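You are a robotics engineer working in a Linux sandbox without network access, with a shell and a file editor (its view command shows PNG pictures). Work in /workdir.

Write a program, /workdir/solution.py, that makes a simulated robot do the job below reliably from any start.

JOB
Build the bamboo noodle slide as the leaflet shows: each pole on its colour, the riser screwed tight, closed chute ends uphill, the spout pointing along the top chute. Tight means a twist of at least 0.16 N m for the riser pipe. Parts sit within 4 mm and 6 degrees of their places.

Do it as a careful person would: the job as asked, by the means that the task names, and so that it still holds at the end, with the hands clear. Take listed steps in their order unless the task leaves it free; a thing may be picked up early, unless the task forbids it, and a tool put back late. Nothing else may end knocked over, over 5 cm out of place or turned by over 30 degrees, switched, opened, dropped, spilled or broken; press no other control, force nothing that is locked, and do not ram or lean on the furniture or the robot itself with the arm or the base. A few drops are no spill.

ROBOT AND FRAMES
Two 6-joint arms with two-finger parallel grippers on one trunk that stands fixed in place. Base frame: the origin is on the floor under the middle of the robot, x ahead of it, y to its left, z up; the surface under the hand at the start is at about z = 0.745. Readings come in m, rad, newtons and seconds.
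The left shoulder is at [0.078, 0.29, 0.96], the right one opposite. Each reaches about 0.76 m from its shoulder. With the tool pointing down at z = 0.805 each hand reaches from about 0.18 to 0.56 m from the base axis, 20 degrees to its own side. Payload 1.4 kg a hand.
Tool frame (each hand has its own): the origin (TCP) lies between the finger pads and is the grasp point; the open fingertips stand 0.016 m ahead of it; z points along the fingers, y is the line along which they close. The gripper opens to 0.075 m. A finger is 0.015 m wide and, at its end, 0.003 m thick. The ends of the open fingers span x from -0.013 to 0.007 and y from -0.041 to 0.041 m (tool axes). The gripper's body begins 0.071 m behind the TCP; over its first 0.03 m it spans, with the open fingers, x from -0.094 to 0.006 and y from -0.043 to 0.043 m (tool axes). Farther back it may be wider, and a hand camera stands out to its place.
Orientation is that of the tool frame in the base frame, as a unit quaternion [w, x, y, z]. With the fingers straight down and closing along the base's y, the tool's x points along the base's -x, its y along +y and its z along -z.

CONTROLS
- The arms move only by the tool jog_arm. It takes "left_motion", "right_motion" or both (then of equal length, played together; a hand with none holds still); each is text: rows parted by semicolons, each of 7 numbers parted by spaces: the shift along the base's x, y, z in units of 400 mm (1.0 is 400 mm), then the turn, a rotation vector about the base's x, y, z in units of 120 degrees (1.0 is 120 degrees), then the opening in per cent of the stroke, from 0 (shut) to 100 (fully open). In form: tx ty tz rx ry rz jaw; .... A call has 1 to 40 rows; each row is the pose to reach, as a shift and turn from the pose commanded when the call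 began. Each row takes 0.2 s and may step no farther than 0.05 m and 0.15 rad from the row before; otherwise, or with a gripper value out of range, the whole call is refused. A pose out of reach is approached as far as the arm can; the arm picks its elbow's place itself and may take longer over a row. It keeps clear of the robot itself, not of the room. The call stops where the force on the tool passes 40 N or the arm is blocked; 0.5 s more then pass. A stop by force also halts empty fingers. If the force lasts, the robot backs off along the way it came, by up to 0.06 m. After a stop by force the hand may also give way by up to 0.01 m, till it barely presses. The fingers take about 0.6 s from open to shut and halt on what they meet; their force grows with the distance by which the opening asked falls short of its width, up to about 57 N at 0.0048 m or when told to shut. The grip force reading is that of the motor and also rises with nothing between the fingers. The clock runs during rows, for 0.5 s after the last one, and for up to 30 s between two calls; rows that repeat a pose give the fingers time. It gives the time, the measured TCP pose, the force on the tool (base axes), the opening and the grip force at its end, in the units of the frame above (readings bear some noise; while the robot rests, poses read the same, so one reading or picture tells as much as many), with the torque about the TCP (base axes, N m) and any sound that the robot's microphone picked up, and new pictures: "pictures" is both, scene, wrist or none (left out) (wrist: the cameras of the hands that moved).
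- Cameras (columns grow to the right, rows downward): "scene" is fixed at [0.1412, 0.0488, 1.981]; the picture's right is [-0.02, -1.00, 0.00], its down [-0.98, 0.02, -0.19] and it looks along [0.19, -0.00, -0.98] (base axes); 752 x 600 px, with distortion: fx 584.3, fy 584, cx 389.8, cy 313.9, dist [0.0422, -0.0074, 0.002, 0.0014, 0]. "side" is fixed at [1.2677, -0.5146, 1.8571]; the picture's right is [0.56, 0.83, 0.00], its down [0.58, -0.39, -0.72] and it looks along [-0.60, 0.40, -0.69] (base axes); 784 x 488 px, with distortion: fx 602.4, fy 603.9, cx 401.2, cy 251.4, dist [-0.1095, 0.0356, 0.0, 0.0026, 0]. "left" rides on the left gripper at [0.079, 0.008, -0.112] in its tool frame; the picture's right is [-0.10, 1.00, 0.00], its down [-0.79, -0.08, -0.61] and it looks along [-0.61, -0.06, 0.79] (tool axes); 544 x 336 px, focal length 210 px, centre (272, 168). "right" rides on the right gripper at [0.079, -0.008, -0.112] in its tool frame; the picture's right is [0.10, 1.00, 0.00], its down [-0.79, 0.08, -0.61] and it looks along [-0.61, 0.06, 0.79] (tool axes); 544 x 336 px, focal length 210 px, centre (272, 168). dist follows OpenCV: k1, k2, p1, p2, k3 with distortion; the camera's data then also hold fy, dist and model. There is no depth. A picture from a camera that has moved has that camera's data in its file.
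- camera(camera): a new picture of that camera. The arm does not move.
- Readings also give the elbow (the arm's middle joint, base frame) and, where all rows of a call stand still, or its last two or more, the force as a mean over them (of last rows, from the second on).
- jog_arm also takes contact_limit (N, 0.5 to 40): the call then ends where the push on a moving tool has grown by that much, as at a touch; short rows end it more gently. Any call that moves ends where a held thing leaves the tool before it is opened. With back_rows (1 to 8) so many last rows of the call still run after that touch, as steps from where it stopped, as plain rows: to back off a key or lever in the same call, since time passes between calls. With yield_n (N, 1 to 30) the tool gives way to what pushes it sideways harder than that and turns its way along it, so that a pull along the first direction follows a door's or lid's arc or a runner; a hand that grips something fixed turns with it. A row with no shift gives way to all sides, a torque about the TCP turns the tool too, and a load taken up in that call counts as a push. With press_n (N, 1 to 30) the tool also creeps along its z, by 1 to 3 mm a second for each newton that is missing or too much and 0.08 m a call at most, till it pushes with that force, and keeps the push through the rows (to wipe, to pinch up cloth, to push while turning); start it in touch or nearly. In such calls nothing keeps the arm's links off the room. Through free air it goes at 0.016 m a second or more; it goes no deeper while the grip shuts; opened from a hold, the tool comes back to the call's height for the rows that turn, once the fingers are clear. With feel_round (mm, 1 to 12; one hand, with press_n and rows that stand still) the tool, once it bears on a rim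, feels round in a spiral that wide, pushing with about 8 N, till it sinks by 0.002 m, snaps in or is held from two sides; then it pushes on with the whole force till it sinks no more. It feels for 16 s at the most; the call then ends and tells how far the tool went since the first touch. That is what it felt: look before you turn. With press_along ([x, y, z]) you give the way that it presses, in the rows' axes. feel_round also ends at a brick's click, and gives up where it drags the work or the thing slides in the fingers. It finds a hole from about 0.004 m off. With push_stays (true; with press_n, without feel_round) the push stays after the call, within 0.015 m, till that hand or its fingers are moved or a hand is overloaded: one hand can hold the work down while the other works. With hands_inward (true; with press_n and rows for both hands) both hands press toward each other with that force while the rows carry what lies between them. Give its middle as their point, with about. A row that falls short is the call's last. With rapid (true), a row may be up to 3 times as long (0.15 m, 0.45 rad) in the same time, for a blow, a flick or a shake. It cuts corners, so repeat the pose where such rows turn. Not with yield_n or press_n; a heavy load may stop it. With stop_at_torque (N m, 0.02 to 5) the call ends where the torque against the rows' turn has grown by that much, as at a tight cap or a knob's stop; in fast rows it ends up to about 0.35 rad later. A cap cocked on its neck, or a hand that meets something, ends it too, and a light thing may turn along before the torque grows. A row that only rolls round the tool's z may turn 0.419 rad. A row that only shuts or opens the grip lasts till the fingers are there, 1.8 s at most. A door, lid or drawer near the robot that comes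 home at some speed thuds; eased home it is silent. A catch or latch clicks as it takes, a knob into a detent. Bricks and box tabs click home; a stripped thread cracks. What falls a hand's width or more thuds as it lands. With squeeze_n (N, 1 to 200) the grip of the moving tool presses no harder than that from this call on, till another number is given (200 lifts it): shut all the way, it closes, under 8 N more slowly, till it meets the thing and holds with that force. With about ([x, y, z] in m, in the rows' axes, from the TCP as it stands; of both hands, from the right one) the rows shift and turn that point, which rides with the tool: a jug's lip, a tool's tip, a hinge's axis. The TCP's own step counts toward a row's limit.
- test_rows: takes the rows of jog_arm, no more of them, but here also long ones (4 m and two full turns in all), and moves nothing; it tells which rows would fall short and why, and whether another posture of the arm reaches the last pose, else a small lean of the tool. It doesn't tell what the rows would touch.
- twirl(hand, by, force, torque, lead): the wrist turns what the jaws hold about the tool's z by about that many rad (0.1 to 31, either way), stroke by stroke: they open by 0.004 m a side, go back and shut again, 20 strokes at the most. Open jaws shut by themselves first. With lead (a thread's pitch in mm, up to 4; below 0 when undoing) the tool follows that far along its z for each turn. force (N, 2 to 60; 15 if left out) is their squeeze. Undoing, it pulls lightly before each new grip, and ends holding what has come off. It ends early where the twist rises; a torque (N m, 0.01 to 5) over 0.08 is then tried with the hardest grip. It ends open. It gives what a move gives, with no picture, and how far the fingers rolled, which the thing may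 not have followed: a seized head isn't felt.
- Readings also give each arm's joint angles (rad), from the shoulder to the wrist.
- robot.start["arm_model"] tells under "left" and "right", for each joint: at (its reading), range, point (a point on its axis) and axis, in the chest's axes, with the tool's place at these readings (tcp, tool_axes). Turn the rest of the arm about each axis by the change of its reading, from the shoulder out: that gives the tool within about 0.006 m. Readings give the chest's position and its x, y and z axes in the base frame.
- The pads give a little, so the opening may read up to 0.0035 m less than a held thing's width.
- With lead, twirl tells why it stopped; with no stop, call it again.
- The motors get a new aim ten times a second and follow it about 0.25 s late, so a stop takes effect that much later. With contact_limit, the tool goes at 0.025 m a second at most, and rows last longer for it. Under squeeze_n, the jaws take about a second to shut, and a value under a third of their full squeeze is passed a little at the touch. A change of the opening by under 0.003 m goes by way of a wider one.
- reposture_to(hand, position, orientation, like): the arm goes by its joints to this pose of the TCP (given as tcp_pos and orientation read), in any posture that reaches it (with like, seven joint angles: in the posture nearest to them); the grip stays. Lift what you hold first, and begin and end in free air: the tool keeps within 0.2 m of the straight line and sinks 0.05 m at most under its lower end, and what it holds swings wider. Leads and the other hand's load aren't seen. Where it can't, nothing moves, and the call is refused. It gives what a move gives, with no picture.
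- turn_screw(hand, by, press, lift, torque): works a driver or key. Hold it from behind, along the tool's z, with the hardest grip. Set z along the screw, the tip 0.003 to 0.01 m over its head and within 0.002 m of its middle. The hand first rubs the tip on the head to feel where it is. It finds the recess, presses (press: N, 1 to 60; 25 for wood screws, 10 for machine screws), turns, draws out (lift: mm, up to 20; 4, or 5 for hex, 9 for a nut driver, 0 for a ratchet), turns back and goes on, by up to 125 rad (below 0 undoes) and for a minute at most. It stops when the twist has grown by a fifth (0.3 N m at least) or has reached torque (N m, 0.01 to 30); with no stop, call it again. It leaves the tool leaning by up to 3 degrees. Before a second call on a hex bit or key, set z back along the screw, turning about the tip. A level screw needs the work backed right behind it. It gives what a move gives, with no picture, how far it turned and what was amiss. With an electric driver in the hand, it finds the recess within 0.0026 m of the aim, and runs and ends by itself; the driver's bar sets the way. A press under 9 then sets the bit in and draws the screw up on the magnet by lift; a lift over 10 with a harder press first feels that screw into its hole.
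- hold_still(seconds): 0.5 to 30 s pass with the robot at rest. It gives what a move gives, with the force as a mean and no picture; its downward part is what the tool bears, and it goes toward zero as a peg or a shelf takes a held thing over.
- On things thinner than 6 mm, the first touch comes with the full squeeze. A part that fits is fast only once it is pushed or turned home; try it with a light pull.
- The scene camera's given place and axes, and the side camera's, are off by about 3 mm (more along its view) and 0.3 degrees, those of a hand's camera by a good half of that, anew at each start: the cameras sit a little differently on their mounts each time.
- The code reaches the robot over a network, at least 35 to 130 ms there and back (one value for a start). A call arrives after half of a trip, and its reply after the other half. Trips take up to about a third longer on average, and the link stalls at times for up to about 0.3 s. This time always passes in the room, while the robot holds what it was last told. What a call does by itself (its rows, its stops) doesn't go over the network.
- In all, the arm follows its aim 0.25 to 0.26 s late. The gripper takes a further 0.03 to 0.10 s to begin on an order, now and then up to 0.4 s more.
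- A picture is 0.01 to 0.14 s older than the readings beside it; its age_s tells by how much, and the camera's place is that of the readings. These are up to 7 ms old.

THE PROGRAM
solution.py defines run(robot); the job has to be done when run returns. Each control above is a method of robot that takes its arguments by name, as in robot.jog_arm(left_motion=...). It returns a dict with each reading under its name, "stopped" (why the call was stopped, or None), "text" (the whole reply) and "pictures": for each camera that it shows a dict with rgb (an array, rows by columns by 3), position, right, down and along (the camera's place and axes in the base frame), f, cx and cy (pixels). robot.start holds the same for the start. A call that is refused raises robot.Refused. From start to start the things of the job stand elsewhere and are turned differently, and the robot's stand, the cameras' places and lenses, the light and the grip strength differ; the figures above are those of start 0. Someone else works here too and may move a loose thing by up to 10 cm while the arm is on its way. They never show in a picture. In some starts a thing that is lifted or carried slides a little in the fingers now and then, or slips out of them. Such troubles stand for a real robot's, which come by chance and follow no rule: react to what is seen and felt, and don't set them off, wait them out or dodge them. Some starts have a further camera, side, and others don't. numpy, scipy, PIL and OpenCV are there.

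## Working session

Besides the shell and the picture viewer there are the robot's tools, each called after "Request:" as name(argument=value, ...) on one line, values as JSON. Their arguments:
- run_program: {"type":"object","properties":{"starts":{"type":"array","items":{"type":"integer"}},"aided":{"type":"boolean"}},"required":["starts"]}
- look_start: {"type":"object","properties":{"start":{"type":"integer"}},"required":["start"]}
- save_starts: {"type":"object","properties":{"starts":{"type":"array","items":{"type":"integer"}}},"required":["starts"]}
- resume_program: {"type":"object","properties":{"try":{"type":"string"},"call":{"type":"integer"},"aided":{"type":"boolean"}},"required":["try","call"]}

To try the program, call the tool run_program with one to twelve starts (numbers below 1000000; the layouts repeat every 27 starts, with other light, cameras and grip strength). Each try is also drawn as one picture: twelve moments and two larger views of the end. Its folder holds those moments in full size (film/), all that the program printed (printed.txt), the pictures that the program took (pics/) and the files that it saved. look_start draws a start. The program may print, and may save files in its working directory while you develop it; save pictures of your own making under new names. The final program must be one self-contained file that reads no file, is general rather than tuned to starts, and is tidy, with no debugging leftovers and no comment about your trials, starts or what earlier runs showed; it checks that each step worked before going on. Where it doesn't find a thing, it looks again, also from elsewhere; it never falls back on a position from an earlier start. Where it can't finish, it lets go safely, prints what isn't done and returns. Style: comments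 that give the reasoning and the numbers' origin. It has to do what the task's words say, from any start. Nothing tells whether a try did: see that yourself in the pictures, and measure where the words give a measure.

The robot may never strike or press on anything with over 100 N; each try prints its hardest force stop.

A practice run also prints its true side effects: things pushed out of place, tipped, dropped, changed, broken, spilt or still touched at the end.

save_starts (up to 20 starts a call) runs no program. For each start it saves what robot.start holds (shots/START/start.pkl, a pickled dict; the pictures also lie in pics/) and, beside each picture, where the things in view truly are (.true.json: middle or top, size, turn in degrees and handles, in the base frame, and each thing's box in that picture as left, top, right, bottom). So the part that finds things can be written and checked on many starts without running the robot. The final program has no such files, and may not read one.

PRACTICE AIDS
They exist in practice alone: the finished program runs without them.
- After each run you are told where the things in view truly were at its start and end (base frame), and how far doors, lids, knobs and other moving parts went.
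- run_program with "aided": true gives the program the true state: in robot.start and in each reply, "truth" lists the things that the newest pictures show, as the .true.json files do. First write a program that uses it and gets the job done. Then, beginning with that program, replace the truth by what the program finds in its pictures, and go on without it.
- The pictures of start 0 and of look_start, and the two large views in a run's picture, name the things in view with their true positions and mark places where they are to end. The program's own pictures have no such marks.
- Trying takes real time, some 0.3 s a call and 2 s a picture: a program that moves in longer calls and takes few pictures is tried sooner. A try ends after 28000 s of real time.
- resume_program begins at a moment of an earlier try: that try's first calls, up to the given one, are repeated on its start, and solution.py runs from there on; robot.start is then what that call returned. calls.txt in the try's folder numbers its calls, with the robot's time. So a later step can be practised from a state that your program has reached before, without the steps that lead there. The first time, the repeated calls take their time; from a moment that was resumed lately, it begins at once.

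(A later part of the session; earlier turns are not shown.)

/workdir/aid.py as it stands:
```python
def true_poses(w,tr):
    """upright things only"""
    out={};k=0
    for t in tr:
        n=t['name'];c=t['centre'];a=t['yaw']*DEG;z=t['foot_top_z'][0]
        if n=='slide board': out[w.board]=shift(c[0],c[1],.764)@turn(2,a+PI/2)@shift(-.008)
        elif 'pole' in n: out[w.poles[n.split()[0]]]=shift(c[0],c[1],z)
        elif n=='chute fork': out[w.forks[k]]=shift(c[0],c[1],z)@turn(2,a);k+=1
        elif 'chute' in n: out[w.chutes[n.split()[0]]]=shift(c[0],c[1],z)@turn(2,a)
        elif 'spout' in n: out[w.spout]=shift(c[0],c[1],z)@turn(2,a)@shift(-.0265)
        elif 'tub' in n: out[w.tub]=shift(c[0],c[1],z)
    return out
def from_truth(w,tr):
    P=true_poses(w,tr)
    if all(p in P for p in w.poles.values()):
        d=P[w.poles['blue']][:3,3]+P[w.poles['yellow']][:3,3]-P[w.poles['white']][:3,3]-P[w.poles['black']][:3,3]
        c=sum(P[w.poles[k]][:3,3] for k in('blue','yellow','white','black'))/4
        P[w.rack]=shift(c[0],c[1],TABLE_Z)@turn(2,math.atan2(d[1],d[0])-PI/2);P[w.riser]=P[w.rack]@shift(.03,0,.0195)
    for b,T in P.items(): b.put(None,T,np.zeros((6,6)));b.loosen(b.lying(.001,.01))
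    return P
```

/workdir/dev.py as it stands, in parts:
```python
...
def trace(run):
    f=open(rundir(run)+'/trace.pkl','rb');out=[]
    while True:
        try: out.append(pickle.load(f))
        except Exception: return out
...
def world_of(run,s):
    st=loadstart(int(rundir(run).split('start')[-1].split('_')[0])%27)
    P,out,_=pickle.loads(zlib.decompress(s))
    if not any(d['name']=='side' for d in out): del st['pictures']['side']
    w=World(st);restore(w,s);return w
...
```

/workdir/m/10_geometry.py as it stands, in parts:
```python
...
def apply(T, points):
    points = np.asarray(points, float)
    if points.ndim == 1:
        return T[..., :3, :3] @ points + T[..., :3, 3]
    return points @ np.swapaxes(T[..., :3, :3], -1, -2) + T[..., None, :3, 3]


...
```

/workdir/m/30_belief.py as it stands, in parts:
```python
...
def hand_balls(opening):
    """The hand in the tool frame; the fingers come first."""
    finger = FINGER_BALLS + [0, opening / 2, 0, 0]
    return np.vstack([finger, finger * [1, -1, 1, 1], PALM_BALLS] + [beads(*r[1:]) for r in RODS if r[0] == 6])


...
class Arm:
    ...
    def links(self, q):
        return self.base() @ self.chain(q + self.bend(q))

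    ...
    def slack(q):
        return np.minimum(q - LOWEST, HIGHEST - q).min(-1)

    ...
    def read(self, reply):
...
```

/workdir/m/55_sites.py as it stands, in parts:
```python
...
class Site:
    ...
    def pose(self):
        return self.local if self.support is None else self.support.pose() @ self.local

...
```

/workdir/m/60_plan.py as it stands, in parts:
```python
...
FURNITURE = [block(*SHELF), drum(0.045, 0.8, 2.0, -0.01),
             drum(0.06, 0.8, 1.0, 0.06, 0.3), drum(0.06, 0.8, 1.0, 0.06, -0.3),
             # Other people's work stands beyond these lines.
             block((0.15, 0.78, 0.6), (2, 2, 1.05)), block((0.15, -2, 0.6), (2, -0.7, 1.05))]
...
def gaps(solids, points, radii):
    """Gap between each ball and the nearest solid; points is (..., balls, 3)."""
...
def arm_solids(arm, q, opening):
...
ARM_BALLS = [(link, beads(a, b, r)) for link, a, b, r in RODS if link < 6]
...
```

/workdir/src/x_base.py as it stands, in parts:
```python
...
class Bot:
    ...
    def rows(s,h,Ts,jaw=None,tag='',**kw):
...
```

```bash
cd /workdir; cat dev.py rec.py x/common.py x/full.py dry.py show.sh
```

```text
import glob,pickle,json,time,sys
for f in sorted(glob.glob('/workdir/m/[1-8]*.py')): exec(compile(open(f).read(),f,'exec'))
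exec(open('/workdir/rec.py').read());exec(open('/workdir/aid.py').read())
def loadstart(s): return pickle.load(open(f'/workdir/shots/{s}/start.pkl','rb'))
def truth(s):
    T={}
    for f in glob.glob(f'/workdir/shots/{s}/pics/*.true.json'):
        for t in json.load(open(f))['things']: T[(t['name'],tuple(t['centre']))]=t
    return list(T.values())
def sheet(ims,cols,out='/workdir/v/m.png'):
    h=max(i.shape[0] for i in ims);w=max(i.shape[1] for i in ims);W=np.zeros((h*((len(ims)+cols-1)//cols),w*cols,3),np.uint8)
    for k,i in enumerate(ims): W[k//cols*h:k//cols*h+i.shape[0],k%cols*w:k%cols*w+i.shape[1]]=i
    cv2.imwrite(out,W)

import functools
@functools.cache
def trace(run):
    f=open(rundir(run)+'/trace.pkl','rb');out=[]
    while True:
        try: out.append(pickle.load(f))
        except Exception: return out
def rundir(run): return sorted(glob.glob('/workdir/runs/'+run+'*'))[0]
_P={}
def pic(run,n,cam):
    if (run,cam) not in _P:
        calls=[e[1] for e in trace(run) if e[0]=='call' and e[2]=='camera' and e[3]['camera']==cam]
        fs=sorted(glob.glob('%s/pics/*_%s.png'%(rundir(run),cam)),key=lambda f:int(f.split('/')[-1].split('_')[0]))
        _P[run,cam]=dict(zip(calls,fs[len(fs)-len(calls):]))
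    p=_P[run,cam][max(k for k in _P[run,cam] if k<=n)][:-4];d=json.load(open(p+'.json'));d['rgb']=cv2.imread(p+'.png')[:,:,::-1];return d
def world_of(run,s):
    st=loadstart(int(rundir(run).split('start')[-1].split('_')[0])%27)
    P,out,_=pickle.loads(zlib.decompress(s))
    if not any(d['name']=='side' for d in out): del st['pictures']['side']
    w=World(st);restore(w,s);return w
def view_of(w,run,e):
    v=View(pic(run,e[1],e[2]),w.cameras[e[2]]);v.robot=w.robot_shapes(v.camera);return v
def layout(s):
    w=World(loadstart(s));restore(w,pickle.load(open('/workdir/worlds.pkl','rb'))[s]);w.surveying=False;B=w.board.T
    if w.leaflet.T is None or s==14: w.leaflet.put(None,shift(B[0,3]+.29,B[1,3],TABLE_Z),np.zeros((6,6)))
    if w.strainer.T is None: w.strainer.put(None,shift(B[0,3]+.24,B[1,3]+.3,TABLE_Z),np.zeros((6,6)))
    for a in w.arms: a.q=a.aimed=np.array([1.3*a.side,-.6,2.1,.9,0,0])
    return w
# ---- development recorder
import pickle,time,os,base64,zlib
np.set_printoptions(precision=4,suppress=True,linewidth=170,legacy='1.25')
import re
def snap(w):
    nodes=w.belief.nodes;ix=lambda n:None if n is None else nodes.index(n);out=[]
    for n in nodes:
        d={k:v for k,v in n.__dict__.items() if k not in('belief','kind','parent','load','camera','index','found','lens','site')}
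        if d.get('grip') is not None: d['grip']=tuple(d['grip'])
        for k in('parent','load'):
            if hasattr(n,k): d['@'+k]=ix(getattr(n,k))
        if getattr(n,'site',None): d['#site']=(ix(n.site.support),n.site.local)
        out.append(d)
    return zlib.compress(pickle.dumps((w.belief.P.astype(np.float64),out,{k:v for k,v in w.__dict__.items() if isinstance(v,(bool,int,float,str))})),1)
def restore(w,s):
    P,out,misc=pickle.loads(zlib.decompress(s));w.belief.P=P;nodes=w.belief.nodes;w.__dict__.update(misc)
    for n,d in zip(nodes,out):
        for k,v in d.items():
            if k[0]=='@': setattr(n,k[1:],None if v is None else nodes[v])
            elif k=='grip' and v is not None: n.grip=Grip(*v)
            elif k=='#site': n.site=min((s for st in getattr(w,'steps',None) or leaflet_steps(w) for s,_ in st if s.support is nodes[v[0]]),key=lambda s:np.abs(s.local-v[1]).sum())
            else: setattr(n,k,v)
def overlay(w,view,sc=2,text=''):
    im=cv2.resize((255*(view.rgb[:,:,::-1]/255)**.7).astype(np.uint8),None,fx=sc,fy=sc,interpolation=cv2.INTER_CUBIC)
    sh=w.scenery();rays=w.rays(view,sh)
    for i,(s,T) in enumerate(sh):
        t=Trace(rays,i,s,T)
        if t.count:
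            t.scan(2);ok=(np.minimum(2.5*t.score,1)*np.exp(-(t.offset/1.3)**2)).max(1)>.4
            for u,o,tl in zip(t.uv,ok,t.telling): cv2.circle(im,tuple(int(v) for v in((u+.5)*sc-.5)*16),12,(255,255,0) if o else (255,0,255) if tl else (160,160,160),-1,cv2.LINE_AA,4)
    cv2.putText(im,text,(4,14),0,.5,(0,255,255),1)
    return im
class Spy:
    """counts calls and logs them"""
    def __init__(s,robot,n=0):
        s._r=robot;s.n=n;s.start=robot.start;s.Refused=robot.Refused;s.t0=time.time();s.tr=0;s.f=open('trace.pkl','wb');s.rig=None;s.clock=0;s.pics=0
    def put(s,*a): pickle.dump(a,s.f);s.f.flush()
    def __getattr__(s,k):
        def f(**kw):
            t=time.time();r=getattr(s._r,k)(**kw);s.tr+=time.time()-t;s.n+=1;s.clock=r.get('clock',s.clock);s.pics+=len(r.get('pictures') or ())
            s.put('call',s.n,k,kw,{a:b for a,b in r.items() if a not in('pictures','scene','side','left','right')})
            if k!='camera':
                t=[l for l in r['text'].split('\n') if not l.startswith(('clock','left_','right_','left joints','right joints','chest','truth'))]
                if t or r['stopped']: note('   [%d]'%s.n,k,{a:b for a,b in kw.items() if 'motion' not in a},'|'.join(t)[:300],'STOP:' if r['stopped'] else '',r['stopped'] or '')
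            return r
        return f
def spy_on(robot,n=0):
    global SPY
    SPY=Spy(robot,n);old=World.observe
    def observe(w,view):
        before=snap(w);v=old(w,view);SPY.put('look',SPY.n,view.camera.name,before,snap(w),{b.name+str(b.index.start):c for b,c in v.seen.items()});return v
    World.observe=observe
    return SPY
LOG=[]
def note(*a):
    if not LOG: LOG.append(open('log.txt','w'))
    print(re.sub(r'(\d\.\d{4})\d+',r'\1',' '.join(map(str,a))),file=LOG[0],flush=True)
def say(*a): note('[%d %.0fs]'%(SPY.n,SPY.clock),*a)
def mark(w,tag): SPY.put('mark',SPY.n,tag,snap(w));say('MARK',tag)
def done(): say('real %.0f s, robot calls %.0f s, %d pics'%(time.time()-SPY.t0,SPY.tr,SPY.pics))
import traceback
def begin(robot,cls=Builder):
    if RESUME:
        spy=spy_on(robot,RESUME[0]);names=[d['name'] for d in pickle.loads(zlib.decompress(base64.b64decode(RESUME[1])))[1][2:6] if 'grey' in d]
        st=dict(robot.start);st['pictures']={c:robot.camera(camera=c)['pictures'][c] for c in names}
        spy.start=st;rig=cls(spy);restore(rig.world,base64.b64decode(RESUME[1]))
        for c in st['pictures']: rig.world.view(c,st['pictures'][c])
        return rig
    rig=cls(spy_on(robot));rig.survey();mark(rig.world,'surveyed');return rig
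def run(robot):
    rig=None
    try:
        rig=begin(robot);rig.build();rig.finish();w=rig.world
        for step in rig.steps:
            for site,parts in step:
                for p in parts:
                    if p.site is site: m=site.miss(p);say('FINAL',p.name,(m[:3,3]*1e3).round(1),(rotvec(m)/DEG).round(1))
    except Exception: note(traceback.format_exc());print(traceback.format_exc()[-600:])
    finally: done()
"""dry run: perfect kinematics, no pictures"""
exec(open('/workdir/dev.py').read())
import traceback
orient=lambda *a:None
Wrench.tighten=lambda s:setattr(s.site,'tight',True)
class Fake:
    Refused=KeyError
    def __init__(s,st): s.start=st;s.n=0;s.clock=0;s.t0=time.time();s.tr=0;s.pics=0
    def put(s,*a): pass
class Blind:
    seen={}
class Dry(Builder):
    def look(s,*names): SPY.pics+=len(names);s.views=[Blind() for n in names];return s.views
    def jog(s,arm,postures,**o):
        assert np.isfinite(postures).all()
        SPY.n+=1;SPY.clock+=.7+.2*len(postures);arm.q=arm.aimed=np.array(postures[-1])
        room=Room(s.world,arm)
        arm.width=arm.opening or (arm.grip.width if arm.load else getattr(s,'next_width',.022))
        return False
    def take(s,part,hold): s.next_width=hold.grip.width;super().take(part,hold)
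    def release(s,arm,site,*a):
        p=arm.load;super().release(arm,site,*a);p.put(site.support,site.pose(),np.zeros((6,6)))
    def confirm(s,*a): return True
    def check_chutes(s): pass
    def relocate(s,*a): pass
    def hunt(s,p): raise Trouble('hunt')
for s in map(int,sys.argv[1:]):
    st=loadstart(s);SPY=Fake(st);b=Dry(SPY);w=b.world=layout(s);b.steps=w.steps=leaflet_steps(w);lines=[]
    def note(*a): lines.append(re.sub(r'(\d\.\d{4})\d+',r'\1',' '.join(map(str,a))))
    import builtins;P=builtins.print;print=lambda *a:None
    for c in w.cameras: w.view(c,st['pictures'][c])
    for a in w.arms: a.load=None;a.opening=a.width=STROKE
    for t in w.things: t.site=None
    t=time.time()
    import signal;signal.signal(signal.SIGALRM,lambda *a:1/0);signal.alarm(200)
    try: b.build()
    except Exception: P(traceback.format_exc())
    open('v/dry%d.txt'%s,'w').write('\n'.join(lines))
    P(s,'%ds cpu, %d calls %d s sim %d pics, %d transfers'%(time.time()-t,SPY.n,SPY.clock,SPY.pics,sum('RESULT' in l for l in lines)),'left:',[p[0].name for _,p in b.open_sites()],[l for l in lines if 'TROUBLE' in l],flush=True)
#!/bin/bash
awk -v a=$2 -v b=$3 'match($0,/\[[0-9]+/){n=substr($0,RSTART+1,RLENGTH-1)+0; if(n>=a&&n<=b)print}' /workdir/runs/$1/log.txt | grep -vE "MARK|inspect \[\]" | cut -c1-${5:-140} | head -${4:-25}
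```

```bash
cd /workdir; cat m/20_shapes.py; sed -n 1,60p m/10_geometry.py
```

```text
# ------------------------------------------------------------------------------------------ models

# Colour of each material relative to the grey bench top, which cancels a camera's colour cast:
# log(red / green), log(green / blue), their tolerances, and the range of log(green) from shade to
# full light. None stands for a surface of unknown colour.
COLOURS = {
    "any": None,
    "robot": None,
    "bench": (0.01, 0.01, 0.05, 0.06, -0.80, 0.30),
    "board": (0.335, 0.355, 0.07, 0.09, -0.65, 0.25),
    "wood": (0.11, 0.25, 0.05, 0.08, -0.55, 0.70),
    "red": (1.05, 0.09, 0.25, 0.18, -1.45, -0.50),
    "white": (-0.03, -0.03, 0.06, 0.08, 0.05, 0.90),
    "blue": (-0.45, -0.61, 0.18, 0.18, -0.95, -0.10),
    "black": (-0.01, 0.00, 0.09, 0.12, -1.65, -0.50),
    "yellow": (0.13, 1.08, 0.08, 0.30, -0.20, 0.70),
    "brass": (0.21, 0.60, 0.10, 0.22, -0.85, 0.55),
    "green": (-0.17, 0.57, 0.07, 0.16, -1.00, 0.40),
    "cane": (0.03, 0.27, 0.04, 0.08, -0.25, 0.75),
    "pith": (0.02, 0.23, 0.04, 0.08, 0.10, 0.85),
    "rack": (0.15, 0.30, 0.05, 0.08, -0.70, 0.25),
    "hoop": (0.50, 0.50, 0.25, 0.25, -1.30, 0.00),
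    "wicker": (0.15, 0.42, 0.05, 0.10, -0.75, 0.50),
    "paper": (0.00, 0.01, 0.04, 0.06, 0.00, 1.00),
}
MATERIAL = {name: i for i, name in enumerate(COLOURS)}
ANY, ROBOT, BENCH = MATERIAL["any"], MATERIAL["robot"], MATERIAL["bench"]


def loft(rings, paints, ends, cap=None):
    """Closed mesh through rings of equally many points: (points, triangles, materials).

    A paint is the material of one band, or a list with one for each of its panels."""
    rings = np.asarray(rings, float)
    k, n = rings.shape[:2]
    faces, names = [], []
    for i in range(k - 1):
        for j in range(n):
            a, b = i * n + j, i * n + (j + 1) % n
            faces += [(a, b, b + n), (a, b + n, a + n)]
            names += [paints[i] if isinstance(paints[i], str) else paints[i][j]] * 2
    for t in cap or [(0, j, j + 1) for j in range(1, n - 1)]:
        faces += [t[::-1], tuple((k - 1) * n + v for v in t)]
        names += ends
    return rings.reshape(-1, 3), np.array(faces), np.array([MATERIAL[m] for m in names])


def lathe(profile, paints, ends, n=20):
    a = np.arange(n) * 2 * PI / n
    return loft([np.c_[r * np.cos(a), r * np.sin(a), np.full(n, z)] for r, z in profile], paints, ends)


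def rod(r, z0, z1, paint, n=16):
    return lathe([(r, z0), (r, z1)], [paint], [paint] * 2, n)


def dowel(r, z0, z1, chamfer, paint):
    return lathe([(r, z0), (r, z1 - chamfer), (r - chamfer, z1)], [paint] * 2, [paint] * 2, 16)


def box(lo, hi, paint):
    ring = [(lo[0], lo[1]), (hi[0], lo[1]), (hi[0], hi[1]), (lo[0], hi[1])]
    return loft([[(x, y, z) for x, y in ring] for z in (lo[2], hi[2])], [paint], [paint] * 2)


def trough(under, over, x0, x1, outside, inside, rim):
    """Prism along x between a lower and an upper line of (y, z) points."""
    n = len(under)
    ring = list(under) + list(over)[::-1]
    cap = [t for j in range(n - 1) for t in ((j, j + 1, 2 * n - 2 - j), (j, 2 * n - 2 - j, 2 * n - 1 - j))]
    panels = [outside] * (n - 1) + [rim] + [inside] * (n - 1) + [rim]
    return loft([[(x, y, z) for y, z in ring] for x in (x0, x1)], [panels], [rim] * 2, cap)


def moved(T, piece):
    return (apply(T, piece[0]),) + piece[1:]


class Shape:
    """A mesh with its edges, for predicting how a thing looks."""

    def __init__(self, *pieces):
        first = np.cumsum([0] + [len(p[0]) for p in pieces])
        self.points = np.vstack([p[0] for p in pieces])
        self.faces = np.vstack([p[1] + k for p, k in zip(pieces, first)])
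        self.paint = np.concatenate([p[2] for p in pieces])
        t = self.points[self.faces]
        doubled = np.cross(t[:, 1] - t[:, 0], t[:, 2] - t[:, 0])
        self.normals, self.areas = unit(doubled), norm(doubled) / 2
        self.levels = (self.normals * t[:, 0]).sum(1)
        edges = np.sort(np.vstack([self.faces[:, k] for k in ([0, 1], [1, 2], [2, 0])]), 1)
        order = np.lexsort(edges.T)
        edges, sides = edges[order][::2], np.tile(np.arange(len(t)), 3)[order].reshape(-1, 2)
        flat = (self.normals[sides[:, 0]] * self.normals[sides[:, 1]]).sum(1)
        repainted = self.paint[sides[:, 0]] != self.paint[sides[:, 1]]
        keep = (flat < 0.9999) | repainted
        self.edges, self.sides, self.sharp = edges[keep], sides[keep], ((flat < 0.8) | repainted)[keep]
        self.middle = (self.points.min(0) + self.points.max(0)) / 2
        self.radius = norm(self.points - self.middle).max()

    def scatter(self, n):
        """Evenly strewn surface points with their normals and materials, and the area of each."""
        total = np.cumsum(self.areas)
        k = np.searchsorted(total, (np.arange(n) + 0.5) / n * total[-1])
        weights = np.random.default_rng(0).dirichlet(np.ones(3), n)
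        points = np.einsum("nk,nkc->nc", weights, self.points[self.faces[k]])
        return points, self.normals[k], self.paint[k], total[-1] / n


# What must not be hit is described more coarsely: a solid is a box around the frame T, with its
# upright edges rounded by "corner" and all of it padded. What moves is a set of balls (x, y, z, r).
Solid = namedtuple("Solid", "T half corner pad")


def block(lo, hi, T=np.eye(4)):
    lo, hi = np.array(lo, float), np.array(hi, float)
    return Solid(T @ shift(*(lo + hi) / 2), (hi - lo) / 2, 0.0, 0.0)


def drum(r, z0, z1, x=0.0, y=0.0):
    return Solid(shift(x, y, (z0 + z1) / 2), np.array([r, r, (z1 - z0) / 2]), r, 0.0)


def beads(a, b, r):
    n = int(math.dist(a, b) / r) + 2
    return np.c_[np.linspace(a, b, n), np.full(n, r)]


def wreath(radius, z, r, n=16):
    a = np.arange(n) * 2 * PI / n
    return np.c_[radius * np.cos(a), radius * np.sin(a), np.full(n, z), np.full(n, r)]


# Places on the board, from the middle of its top, with x away from the robot and y to the left.
# These and the parts' sizes below are the kit's own dimensions.
PEGS = {"red": (-0.078, -0.1385), "white": (-0.0054, -0.155), "blue": (0.0842, -0.155),
        "black": (0.088, -0.0706), "yellow": (0.088, 0.0983)}
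STUD, TUB_SEAT, POST = (0.088, 0.1842), (-0.052, 0.108), (-0.078, 0.0007)
BOARD_THICK, PEG_HIGH, FLANGE_HIGH, STUD_HIGH, POST_HIGH = 0.017, 0.026, 0.004, 0.016, 0.057
POLE_LONG = {"red": 0.073, "white": 0.119, "blue": 0.13, "black": 0.1757, "yellow": 0.196}
PIN_HIGH, RISER_LONG, NIPPLE_HIGH = 0.013, 0.261, 0.014
CHUTE_LONG = {"short": 0.19, "medium": 0.27, "long": 0.30}
CHUTE_DEEP, SADDLE_HIGH, TUB_HIGH, STRAINER_HIGH, RIM_THICK = 0.024, 0.0178, 0.048, 0.025, 0.008
RACK_THICK, FEET = 0.0195, 0.002
RACK_SLOTS = {"blue": (-0.03, 0.06), "red": (-0.03, 0.0), "white": (-0.03, -0.06),
              "yellow": (0.03, 0.06), "riser": (0.03, 0.0), "black": (0.03, -0.06)}


class Kind:
    """All that is known of a sort of thing before it is seen. Its frame is at its foot, z up."""

    def __init__(self, pieces, solids, balls=None, period=2 * PI, grips=(), falls=(), upright=np.eye(4), skews=(0,)):
        self.pieces, self.shape, self.solids, self.balls = pieces, Shape(*pieces), solids, balls
        self.period = period          # it looks the same after this turn about z; 0 if it is round
        self.copies = turn(2, np.arange(0, 2 * PI - 0.01, period or 15 * DEG))
        self.grips = list(grips)
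        self.skews = np.array(skews)  # turns about z that the closing jaws take out of it
        self.rests = [upright] + [shift(z=-apply(T, self.shape.points)[:, 2].min()) @ T for T in falls]

    def like(self, T, other):
        """Of the poses that look the same as T, the one that is turned most like the other pose."""
        yaw = heading(inv(other) @ T)
        return T @ turn(2, (wrap(yaw, self.period) if self.period else 0.0) - yaw)


# A way to hold a thing: the tool's pose in the thing's frame, the width between the pads, the
# opening to come in with, and how much worse it is than the best way.
Grip = namedtuple("Grip", "T width opening cost")


def degrees(first, last, step=15):
    return np.arange(first, last + 1, step) * DEG


def pinch(at, yaw, tilt, beyond, width, opening, cost):
    """The grip whose fingertips, 16 mm ahead of the TCP, reach this far beyond the origin of "at"."""
    return Grip(at @ aim(yaw, tilt) @ shift(0.002, 0, beyond - 0.016), width, opening, cost)


def pipe_grips(top, width, pin):
    """Across the pipe, at some depth under its top; the hand can only come from above near the top."""
    grips = [pinch(shift(z=top - d), 0, t, 0.013, width, 0.05, abs(t - 0.7) * 0.3 + 2 * d)
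             for d in np.arange(0.012, top - 0.035, 0.025) for t in degrees(-15, 135) if d < 0.02 or t > 0.7]
    # A fallen pipe needs fingertips that keep off the bench. If it has rolled against something, only
    # its pin may be free; the flat fronts of the fingers then face the cane, or else they lean away.
    grips += [pinch(shift(z=z), 0, side * t, 0.007, width, width + 0.012, 0.8 + 2 * abs(z - 0.6 * top))
              for z in np.arange(top - 0.012, 0.008, -0.015) for t in degrees(45, 120) for side in (1, -1)]
    return grips + [pinch(shift(z=top + (0.011 if t > 0 else 0.008)), 0, t, 0.005, pin, pin + 0.008, 2.5)
                    for t in (*degrees(45, 90), *degrees(-45, -30))]


def fork_piece():
    half = [(0.0115, SADDLE_HIGH), (0.0232, 0.0274), (0.0289, 0.04), (0.034, 0.04)]
    over = [(-y, z) for y, z in half[::-1]] + half
    return trough([(y, 0) for y, _ in over], over, -0.011, 0.011, "wood", "wood", "wood")


def fork_kind():
    balls = np.vstack([beads((0, -0.024, 0.01), (0, 0.024, 0.01), 0.013),
                       [(0, 0.027, 0.03, 0.013), (0, -0.027, 0.03, 0.013)]])
    # Best are the flat faces under the saddle. A fork that is hard to reach is pinched by its near
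    # horn, or across its ends, which fit the jaws with only 3.5 mm to spare on each side.
    tilts = sorted({*degrees(-165, 180), *degrees(-52.5, 52.5)})
    grips = [pinch(shift(z=0.0095 + 0.007 * abs(math.sin(t))), PI / 2, t, 0.006, 0.022, 0.04, 0.3 * abs(t)) for t in tilts]
    grips += [pinch(shift(0, -0.026 * np.sign(t), 0.024), PI / 2, t, 0.005, 0.022, 0.04, 1 + 0.3 * abs(t)) for t in tilts if t]
    grips += [pinch(shift(z=z), 0, t, 0.005, 0.068, STROKE, 1 + 30 * z + 0.3 * abs(t)) for t in tilts for z in (0.018, 0.031)]
    # One that has fallen flat in a narrow place is first fetched out with one finger in its saddle.
    saddle = shift(0.006, 0, SADDLE_HIGH / 2) @ turn(1, PI / 2) @ turn(2, PI / 2)
    grips += [pinch(saddle, yaw, t, 0.005, SADDLE_HIGH, 0.028, 1.5) for yaw in (0, PI) for t in degrees(-15, 30)]
    return Kind([fork_piece()], [block((-0.011, -0.034, 0), (0.011, 0.034, 0.04))], balls, PI, grips,
                [turn(1, PI / 2), turn(0, PI), turn(0, PI / 2)], skews=degrees(-30, 30))


def board_kind():
    plate = (-0.125, -0.21, -BOARD_THICK), (0.125, 0.21, 0)
    post = (-0.02, -0.011, 0), (0.02, 0.011, POST_HIGH)
    pieces = [box(*plate, "board"), moved(shift(*POST), box(*post, "wood")),
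              moved(shift(*POST, POST_HIGH) @ turn(2, PI / 2), fork_piece()),
              moved(shift(*STUD), rod(0.018, 0, FLANGE_HIGH, "brass", 20)),
              moved(shift(*STUD), dowel(0.0075, FLANGE_HIGH, STUD_HIGH, 0.0006, "brass"))]
    solids = [block(*plate), drum(0.009, 0, STUD_HIGH, *STUD), block(*post, shift(*POST)),
              block((-0.034, -0.011, 0), (0.034, 0.011, 0.04), shift(*POST, POST_HIGH))]
    for colour, at in PEGS.items():
        pieces += [moved(shift(*at), rod(0.021, 0, 0.0003, colour, 24)),
                   moved(shift(*at), dowel(0.0085, 0.0003, PEG_HIGH, 0.0014, "wood"))]
        solids.append(drum(0.009, 0, PEG_HIGH, *at))
    solids.append(block((0.125, 0.176, -0.017), (0.141, 0.192, 0)))      # the hose fitting
    for k in range(4):
        cleat, T = ((0.0685, -0.01, 0), (0.0739, 0.01, 0.0082)), shift(*TUB_SEAT) @ turn(2, (k + 0.5) * PI / 2)
        pieces.append(moved(T, box(*cleat, "wood")))
        solids.append(block(*cleat, T))
    # It is slid by its post. A hand that points along the push bends least.
    grips = [pinch(shift(*POST, z), 0, t, 0.01, 0.022, 0.045, 10 * z - 0.5 * t) for z in (0.035, 0.05, 0.065) for t in degrees(-15, 45)]
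    return Kind(pieces, solids, grips=grips, upright=shift(z=BOARD_THICK + FEET))


def pole_kind(colour):
    top, r, band = POLE_LONG[colour], 0.0146, 0.0153
    low, high = top - 0.024, top - 0.007
    profile = [(r, 0), (r, low), (band, low + 0.0001), (band, high - 0.0001), (r, high), (r, top)]
    pieces = [lathe(profile, ["green", colour, colour, colour, "green"], ["green", "pith"]),
              dowel(0.005, top, top + PIN_HIGH, 0.001, "wood")]
    solids = [drum(0.015, 0, top), drum(0.005, top, top + PIN_HIGH)]
    return Kind(pieces, solids, beads((0, 0, 0.012), (0, 0, top), 0.016), 0, pipe_grips(top, 0.03, 0.01),
                [turn(1, PI / 2)])


def riser_kind():
    r, top = 0.0155, RISER_LONG
    pieces = [lathe([(0.0162, 0), (0.0162, 0.0237), (r, 0.024), (r, top)], ["brass", "brass", "green"], ["brass", "green"]),
              dowel(0.007, top, top + NIPPLE_HIGH, 0.001, "brass")]
    solids = [drum(r, 0, top), drum(0.008, top, top + NIPPLE_HIGH)]
    return Kind(pieces, solids, beads((0, 0, 0.012), (0, 0, top), 0.017), 0, pipe_grips(top, 0.031, 0.014),
                [turn(1, PI / 2)])


def wall_grips(radius, z, width, slope):
    """One finger inside the wall and one outside, along its slope; its curve makes a tilt costly."""
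    return [pinch(shift(0, side * radius, z) @ turn(0, -side * slope), 0, t, 0.008, width, width + 0.024, t * t)
            for side in (1, -1) for t in degrees(-30, 45)]


def tub_kind():
    heights = [0, 0.011, 0.015, 0.0335, 0.0375, TUB_HIGH]
    profile = [(0.0646 + 0.035 * z, z) for z in heights] + [(0.0608, TUB_HIGH), (0.0608, 0.006)]
    paints = ["wood", "hoop", "wood", "hoop", "wood", "wood", "wood"]
    return Kind([lathe(profile, paints, ["wood", "wood"], 32)], [drum(0.066, 0, TUB_HIGH)],
                np.vstack([wreath(0.05, 0.014, 0.018), wreath(0.05, 0.034, 0.018)]), 0,
                wall_grips(0.063, TUB_HIGH - 0.012, 0.006, 0), [turn(0, PI)])


def strainer_kind():
    top, under = STRAINER_HIGH, STRAINER_HIGH - RIM_THICK
    profile = [(0.049, 0), (0.0568, under), (0.0674, under), (0.0674, top), (0.056, top), (0.0475, 0.0045)]
    return Kind([lathe(profile, ["wicker"] * 5, ["wicker"] * 2, 32)], [drum(0.068, 0, top)],
                wreath(0.055, 0.012, 0.014, 20), 0, wall_grips(0.0617, top, 0.0114, 12 * DEG), [turn(0, PI)])


def spout_kind():
    root, tip = (0.012, 0, 0.0233), (0.068, 0, 0.0164)
    half = math.dist(root, tip) / 2
    pieces = [lathe([(0.016, 0), (0.016, 0.034), (0.0148, 0.034)], ["green"] * 2, ["green", "pith"]),
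              moved(along(root, tip), rod(0.006, -half, half, "green", 12))]
    solids = [drum(0.016, 0, 0.034), block((0, -0.006, 0.014), (0.069, 0.006, 0.028))]
    balls = np.vstack([(0, 0, 0.017, 0.021), beads((0.02, 0, 0.021), (0.064, 0, 0.021), 0.008)])
    grips = [pinch(shift(z=0.019), a + b, t, 0.011, 0.032, 0.05, 0.5 * abs(a) + 0.2 * abs(t))
             for a in degrees(-30, 30) for b in (0, PI) for t in degrees(-165, 180)]
    # A fallen one lies on its side and on its nozzle's tip, rolled by 8.5 degrees. It is taken by the nozzle.
    nozzle = shift(0.032, 0, 0.0208) @ turn(1, 7 * DEG)
    grips += [pinch(nozzle @ turn(0, roll), yaw, -t * math.cos(yaw), 0.004, 0.012, 0.019, 1.2 + 0.2 * t)
              for roll in degrees(-165, 180) for yaw in (0, PI) for t in degrees(0, 45)]
    falls = [turn(1, 8.5 * DEG) @ turn(0, side * PI / 2) for side in (1, -1)] + [turn(0, PI)]
    return Kind(pieces, solids, balls, grips=grips, falls=falls)


def chute_kind(size):
    """Half a cane along x, closed at its end toward -x."""
    end, a = CHUTE_LONG[size] / 2, np.linspace(-PI / 2, PI / 2, 9)
    under = list(zip(0.0262 * np.sin(a), CHUTE_DEEP - 0.026 * np.cos(a)))
    over = list(zip(0.0208 * np.sin(a), CHUTE_DEEP - 0.0208 * np.cos(a)))
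    wall = [(y, min(z, 0.0229)) for y, z in over]
    pieces = [trough(under, over, -end, end, "green", "cane", "cane"),
              trough(wall, [(y, 0.023) for y, _ in over], -end + 0.0001, -end + 0.007, "wicker", "wicker", "wicker")]
    balls = np.vstack([beads((0.01 - end, y, 0.013), (end - 0.01, y, 0.013), 0.015) for y in (-0.012, 0.012)])
    # Across the rims, where it is widest; away from the middle its weight twists it in the fingers.
    grips = [pinch(shift(x, 0, 0.019), a, t, 0.011, 0.052, 0.068, 0.2 * abs(t) + 300 * x * x)
             for x in np.arange(-0.075, 0.076, 0.015) for a in (0, PI) for t in degrees(-165, 180)]
    # High up and far out the hand has to lean across it. It then pinches the near wall, where that
    # slopes by 20 degrees.
    for side in (1, -1):
        near = shift(z=CHUTE_DEEP) @ turn(0, side * 20 * DEG) @ shift(y=-side * 0.023)
        grips += [pinch(near @ shift(x), a, t, 0.008, 0.0065, 0.023, 0.6 + 0.3 * abs(t) + 300 * x * x)
                  for x in np.arange(-0.045, 0.046, 0.015) for a in (0, PI) for t in degrees(-45, 45)]
    return Kind(pieces, [block((-end, -0.026, 0), (end, 0.026, CHUTE_DEEP))], balls, grips=grips, falls=[turn(0, PI)])


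def rack_kind():
    plate = (-0.054, -0.084, FEET), (0.054, 0.084, RACK_THICK)
    pegs = [drum(0.008, 0, RACK_THICK + PEG_HIGH, *at) for at in RACK_SLOTS.values()]
    return Kind([box(*plate, "rack")], [block(*plate)] + pegs)


def leaflet_kind():
    """An A3 sheet that leans back by 30 degrees on a prop."""
    sheet, lean = ((0, -0.21, 0), (0.002, 0.21, 0.297)), turn(1, 30 * DEG)
    return Kind([moved(lean, box(*sheet, "paper"))],
                [block((-0.004, -0.215, 0), (0.1, 0.215, 0.3), lean), block((0.03, -0.215, 0), (0.2, 0.215, 0.05))])


"""Builds the bamboo noodle slide with two soft arms.

The arms truly lie some millimetres and degrees from where they are read, so nothing is done by
dead reckoning. One Kalman filter holds the arms' errors, the cameras' mounts and the pose of every
part; each picture corrects it by matching the outlines of the parts' models to the picture's edges.
A planner picks hand, grip and way for each part, and every step is checked by sight or by feel.

Lengths are in metres and angles in radians. A pose is a 4 x 4 matrix; most functions also take
stacks of them.
"""
import copy
import math
from collections import namedtuple
from contextlib import contextmanager, suppress
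from itertools import islice, permutations

import cv2
import numpy as np
from scipy.ndimage import minimum_filter1d
from scipy.spatial.transform import Rotation

PI = math.pi
DEG = PI / 180
UP = np.array([0.0, 0.0, 1.0])
TABLE_Z = 0.745
STROKE = 0.075


# ---------------------------------------------------------------------------------------- geometry

def norm(v):
    return np.linalg.norm(v, axis=-1)


def unit(v):
    return v / np.maximum(norm(v)[..., None], 1e-12)


def turn(axis, angle):
    """Pose that turns about the x (0), y (1) or z (2) axis."""
    angle = np.asarray(angle, float)
    T = np.zeros(angle.shape + (4, 4))
    i, j = (axis + 1) % 3, (axis + 2) % 3
    T[..., axis, axis] = T[..., 3, 3] = 1
    T[..., i, i] = T[..., j, j] = np.cos(angle)
    T[..., j, i] = np.sin(angle)
    T[..., i, j] = -T[..., j, i]
    return T


def shift(x=0.0, y=0.0, z=0.0):
    p = np.stack(np.broadcast_arrays(x, y, z), -1)
    T = np.tile(np.eye(4), p.shape[:-1] + (1, 1))
    T[..., :3, 3] = p
    return T


def pose(R, p):
    T = np.eye(4)
    T[:3, :3], T[:3, 3] = R, p
```

```bash
cd /workdir; cp -r m m_bak7; grep -h "reach" runs/02[0-3]*/log.txt | cut -c1-330 | head -20; grep -c "out of reach" runs/02[0-3]*/log.txt; nproc; free -g | head -2
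```

```text
   [1675] jog_arm {} left hand out of reach, approached as far as the arm can: row 6 (row 6: the arm would meet the robot's body; short by 0.007 m and 0.017 rad)|stops so far: 4|stopped in row 7 (left hand): the arm was blocked (hand on something outside); the commanded pose is now the measured one STOP: stopped in row 7 (left h
   [1680] jog_arm {} left hand out of reach, approached as far as the arm can: row 6 (row 6: the arm would meet the robot's body; short by 0.01 m and 0.017 rad)|stops so far: 6  
   [1681] jog_arm {} left hand out of reach, approached as far as the arm can: row 2 (row 2: the arm would meet the robot's body; short by 0.006 m and 0.0 rad)|stops so far: 6  
[1683 3261s] TROUBLE a straight move is out of the left arm's reach
   [1970] jog_arm {} left hand out of reach, approached as far as the arm can: row 1 (row 1: the arm can't take that pose from this posture; short by 0.0 m and 0.052 rad)|stops so far: 7, the hardest at 46 N  
   [2046] jog_arm {} left hand out of reach, approached as far as the arm can: row 1 (row 1: the arm can't take that pose from this posture; short by 0.0 m and 0.07 rad)|stops so far: 7, the hardest at 46 N  
   [2417] jog_arm {} left hand out of reach, approached as far as the arm can: row 9 (row 9: the arm would meet the other arm; short by 0.0 m and 0.052 rad)|stops so far: 7, the hardest at 46 N  
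   [2418] jog_arm {} left hand out of reach, approached as far as the arm can: row 4 (row 4: the arm would meet the other arm; short by 0.0 m and 0.052 rad)|stops so far: 7, the hardest at 46 N  
   [2419] jog_arm {} left hand out of reach, approached as far as the arm can: row 4 (row 4: the arm would meet the other arm; short by 0.001 m and 0.052 rad)|stops so far: 7, the hardest at 46 N  
   [2420] jog_arm {} left hand out of reach, approached as far as the arm can: row 4 (row 4: the arm would meet the other arm; short by 0.001 m and 0.052 rad)|stops so far: 7, the hardest at 46 N  
   [2422] jog_arm {} left hand out of reach, approached as far as the arm can: row 27 (row 27: joint 4 at its end (1 is at the shoulder); short by 0.002 m and 0.052 rad)|stops so far: 7, the hardest at 46 N  
   [677] jog_arm {} right hand out of reach, approached as far as the arm can: row 1 (row 1: the arm would meet the robot's body; short by 0.004 m and 0.0 rad)  
   [678] jog_arm {} right hand out of reach, approached as far as the arm can: row 1 (row 1: the arm would meet the robot's body; short by 0.003 m and 0.0 rad)  
   [566] jog_arm {} left hand out of reach, approached as far as the arm can: row 25 (row 25: the arm would meet the other arm; short by 0.01 m and 0.035 rad)  
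   [567] jog_arm {} left hand out of reach, approached as far as the arm can: row 1 (row 1: the arm would meet the other arm; short by 0.015 m and 0.052 rad)  
   [584] jog_arm {} left hand out of reach, approached as far as the arm can: row 24 (row 24: joint 4 at its end (1 is at the shoulder); short by 0.024 m and 0.105 rad)  
   [650] jog_arm {} left hand out of reach, approached as far as the arm can: row 1 (row 1: joint 4 at its end (1 is at the shoulder); short by 0.009 m and 0.017 rad)  
[657 1200s] TROUBLE a straight move is out of the left arm's reach
   [658] jog_arm {} left hand out of reach, approached as far as the arm can: row 34 (row 34: the arm would meet the robot's body; short by 0.007 m and 0.017 rad)  
   [659] jog_arm {} left hand out of reach, approached as far as the arm can: row 1 (row 1: the arm would meet the robot's body; short by 0.019 m and 0.07 rad)  
runs/020_start10/log.txt:0
runs/021_start0/log.txt:10
runs/021_start7/log.txt:0
runs/022_start31/log.txt:0
runs/022_start35/log.txt:2
runs/022_start38/log.txt:0
runs/022_start39/log.txt:0
runs/022_start42/log.txt:0
runs/022_start44/log.txt:0
runs/023_start28/log.txt:0
runs/023_start34/log.txt:0
runs/023_start46/log.txt:0
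runs/023_start47/log.txt:0
runs/023_start49/log.txt:0
runs/023_start50/log.txt:7
runs/023_start53/log.txt:0
runs/023_start58/log.txt:0
2
               total        used        free      shared  buff/cache   available
Mem:               3           0           3           0           0           3
```

```bash
cd /workdir; grep -h "^   \[" runs/02[0-3]*/log.txt | sed -E 's/^ +\[[0-9]+\] //; s/[0-9.]+/N/g' | cut -c1-220 | sort | uniq -c | sort -rn | head -30
```

```text
   1278 jog_arm {} stops so far: N, the hardest at N N  
     79 jog_arm {'squeeze_n': N} stops so far: N, the hardest at N N  
     57 jog_arm {} stops so far: N  
     11 jog_arm {} heard: thud  
      4 jog_arm {} left hand out of reach, approached as far as the arm can: row N (row N: the arm would meet the other arm; short by N m and N rad)|stops so far: N, the hardest at N N  
      3 jog_arm {} stops so far: N|stopped in row N (left hand): the arm was blocked (hand on something outside); the commanded pose is now the measured one STOP: stopped in row N (left hand): the arm was blocked (hand on someth
      3 jog_arm {} left hand out of reach, approached as far as the arm can: row N (row N: joint N at its end (N is at the shoulder); short by N m and N rad)  
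      2 jog_arm {} stops so far: N, the hardest at N N|stopped in row N (right hand): the force on the tool passed its limit at N N (the readings are from after the stop); the commanded pose is now the measured one STOP: stopped
      2 jog_arm {} stopped in row N (left hand): the held thing left the tool; the commanded pose is now the measured one STOP: stopped in row N (left hand): the held thing left the tool; the commanded pose is now the measured o
      2 jog_arm {} right hand out of reach, approached as far as the arm can: row N (row N: the arm would meet the robot's body; short by N m and N rad)  
      2 jog_arm {} left hand out of reach, approached as far as the arm can: row N (row N: the arm would meet the robot's body; short by N m and N rad)|stops so far: N  
      2 jog_arm {} left hand out of reach, approached as far as the arm can: row N (row N: the arm would meet the robot's body; short by N m and N rad)  
      2 jog_arm {} left hand out of reach, approached as far as the arm can: row N (row N: the arm would meet the other arm; short by N m and N rad)  
      2 jog_arm {} left hand out of reach, approached as far as the arm can: row N (row N: the arm can't take that pose from this posture; short by N m and N rad)|stops so far: N, the hardest at N N  
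      2 jog_arm {} heard: thud|stops so far: N, the hardest at N N  
      1 jog_arm {} the left upper arm leant on something, up to N N  
      1 jog_arm {} stops so far: N|stopped in row N (left hand): the arm was blocked; the commanded pose is now the measured one STOP: stopped in row N (left hand): the arm was blocked; the commanded pose is now the measured one
      1 jog_arm {} stops so far: N, the hardest at N N|stopped in row N (right hand): the held thing left the tool; the commanded pose is now the measured one STOP: stopped in row N (right hand): the held thing left the tool; th
      1 jog_arm {} left hand out of reach, approached as far as the arm can: row N (row N: the arm would meet the robot's body; short by N m and N rad)|stops so far: N|stopped in row N (left hand): the arm was blocked (hand on s
      1 jog_arm {} left hand out of reach, approached as far as the arm can: row N (row N: joint N at its end (N is at the shoulder); short by N m and N rad)|stops so far: N, the hardest at N N  
      1 jog_arm {} heard: thud|stops so far: N|stopped in row N (left hand): the arm was blocked (hand on something outside); the commanded pose is now the measured one STOP: stopped in row N (left hand): the arm was blocked (ha
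      1 jog_arm {} heard: thud, thud, thud|stops so far: N  
      1 jog_arm {'squeeze_n': N} heard: thud  
```

```bash
cd /workdir; cat > e1.py <<'E'
exec(open('dev.py').read())
for run,a,b in (('022_start35',674,682),('023_start50',564,570),('023_start50',649,653)):
    print(run)
    for e in trace(run):
        if e[0]=='call' and a<=e[1]<=b and e[2]=='jog_arm':
            side='left' if 'left_motion' in e[3] else 'right';rows=np.array([[float(v) for v in r.split()] for r in e[3][side+'_motion'].split(';')])
            print(e[1],side,len(rows),'first',rows[0,:3]*400,'last',rows[-1,:3]*400,rows[-1,6],'tcp',e[4][side+'_tcp_pos'],'t',e[4]['clock'],'reach' in e[4]['text'])
    trace.cache_clear()
E
python3 e1.py; ./show.sh 022_start35 670 684
```

```text
022_start35
675 right 4 first [ 1.4788  1.8232 -7.0156] last [  4.4028   5.4256 -20.8884] 47.2 tcp [0.2252, 0.0618, 0.8386] t 1237.5 False
676 right 3 first [ 1.5988  1.172  -3.2404] last [ 3.1948  2.3428 -6.4752] 47.2 tcp [0.2279, 0.0664, 0.8348] t 1238.8 False
677 right 2 first [ 0.7448 -2.418  -2.6904] last [ 0.7448 -2.418  -2.6904] 47.2 tcp [0.2279, 0.0664, 0.8348] t 1239.6 True
678 right 2 first [ 0.7336 -2.4388 -2.6412] last [ 0.7336 -2.4388 -2.6412] 47.2 tcp [0.2279, 0.0664, 0.8347] t 1240.5 True
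679 right 2 first [0. 0. 0.] last [0. 0. 0.] 0.0 tcp [0.2275, 0.0652, 0.8337] t 1241.9 False
680 right 9 first [-0.1368  0.0692  6.83  ] last [-1.0864  0.5084 53.7532] 0.0 tcp [0.2278, 0.0642, 0.8804] t 1244.4 False
682 right 4 first [-1.0088  1.2428 -5.8188] last [ -2.0028   2.2232 -11.12  ] 0.0 tcp [0.226, 0.0672, 0.8753] t 1247.5 False
023_start50
565 right 4 first [-0.58   -0.1324 -3.7236] last [ -1.766   -0.4024 -11.35  ] 0.0 tcp [0.3206, -0.0001, 0.9334] t 1029.2 False
566 left 34 first [20.0388 -3.8668  3.5152] last [  85.1064 -514.278    56.1792] 53.333333 tcp [0.2989, 0.1088, 1.098] t 1035.9 True
567 left 13 first [-13.1504  -8.458    0.4176] last [ -14.114    -9.4992 -136.3864] 53.333333 tcp [0.2988, 0.1086, 1.098] t 1036.7 True
570 right 3 first [ 0.8888  0.424  -2.014 ] last [ 1.7836  0.8512 -4.0388] 0.0 tcp [0.3215, 0.002, 0.928] t 1038.4 False
023_start50
650 left 40 first [12.9412  1.536   8.432 ] last [ 169.7608 -624.5044 -190.6432] 40.0 tcp [0.366, 0.5461, 1.1719] t 1169.8 True
651 left 3 first [-1.1608  0.9312 -9.1076] last [-1.1608  0.9312 -9.1076] 40.0 tcp [0.3668, 0.5473, 1.1581] t 1171.0 False
653 left 40 first [-0.0508 -2.9568 -1.3108] last [ -19.6492 -167.93    -89.9008] 40.0 tcp [0.3464, 0.3814, 1.0714] t 1179.7 False
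[672 1234s] pregrasp strainer [127.7247 160.    ] [-0.0001  0.0002 -0.0001  0.0015  0.0013  0.    ]
   [677] jog_arm {} right hand out of reach, approached as far as the arm can: row 1 (row 1: the arm would meet the robot's body; short by 0
   [678] jog_arm {} right hand out of reach, approached as far as the arm can: row 1 (row 1: the arm would meet the robot's body; short by 0
[678 1240s] at [-0.0022 -0.0017 -0.0022  0.0031 -0.0033 -0.0021] [0.1 0.  1.3]
[679 1242s] shut 0.0095 0.0114 [-1.29 -1.53  2.12]
[681 1244s] load strainer [ 0.0046 -0.0002  0.0014  0.0114 -0.0182  0.0041] [ 74.7082 195.    ] 0.0095
[681 1244s] refit strainer 74.7082 195.0 (0.4623, 0.3926, 0.8361) [-0.0017 -0.002   0.0043 -0.0648  0.0318  0.0025]
[681 1244s] then direct 0.12
```

```bash
cd /workdir; cat > e1.py <<'E'
exec(open('dev.py').read())
run='023_start50';tr=trace(run)
for n in (566,584,650,658):
    look=[e for e in tr if e[0]=='look' and e[1]<n][-1];w=world_of(run,look[4])
    for e in tr:
        if e[0]=='call' and look[1]<e[1]<=n and e[2]=='jog_arm': w.read(e[4])
    a,o=w.arms
    fr=a.links(a.q);B=hand_balls(a.width);pts=[apply(fr[6],B[:,:3])];rad=[B[:,3]]
    for k,b in ARM_BALLS: pts.append(apply(fr[k],b[:,:3]));rad.append(b[:,3])
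    pts=np.vstack(pts);rad=np.concatenate(rad)
    import builtins
    FAR=0.2
    print(n,'q',a.q,'slack',a.slack(a.q),'other',gaps(arm_solids(o,o.q,o.width),pts,rad).min(),'furn',[round(gaps([f],pts,rad).min(),3) for f in FURNITURE[:4]],a.pose()[:3,3])
E
python3 e1.py
```

```text
566 q [-0.7862 -0.2215  1.6442  1.0699 -0.1626  0.1621] slack 0.46604538549272334 other 0.025122747783777218 furn [0.2, 0.167, 0.153, 0.2] [0.2906 0.1031 1.098 ]
584 q [ 0.5861  0.413   0.5859  1.5301 -0.2166 -0.33  ] slack 0.005792304741802479 other 0.2 furn [0.2, 0.2, 0.163, 0.2] [0.3845 0.5379 1.1669]
650 q [ 0.6149  0.357   0.6424  1.5217 -0.2465 -0.3869] slack 0.01419348254483177 other 0.2 furn [0.2, 0.2, 0.165, 0.2] [0.3667 0.5433 1.174 ]
658 q [ 0.6022 -0.8356  2.4519  0.7953  0.2266 -0.164 ] slack 0.6023779782833025 other 0.2 furn [0.13, 0.107, -0.0, 0.2] [0.2442 0.3702 0.9854]
```

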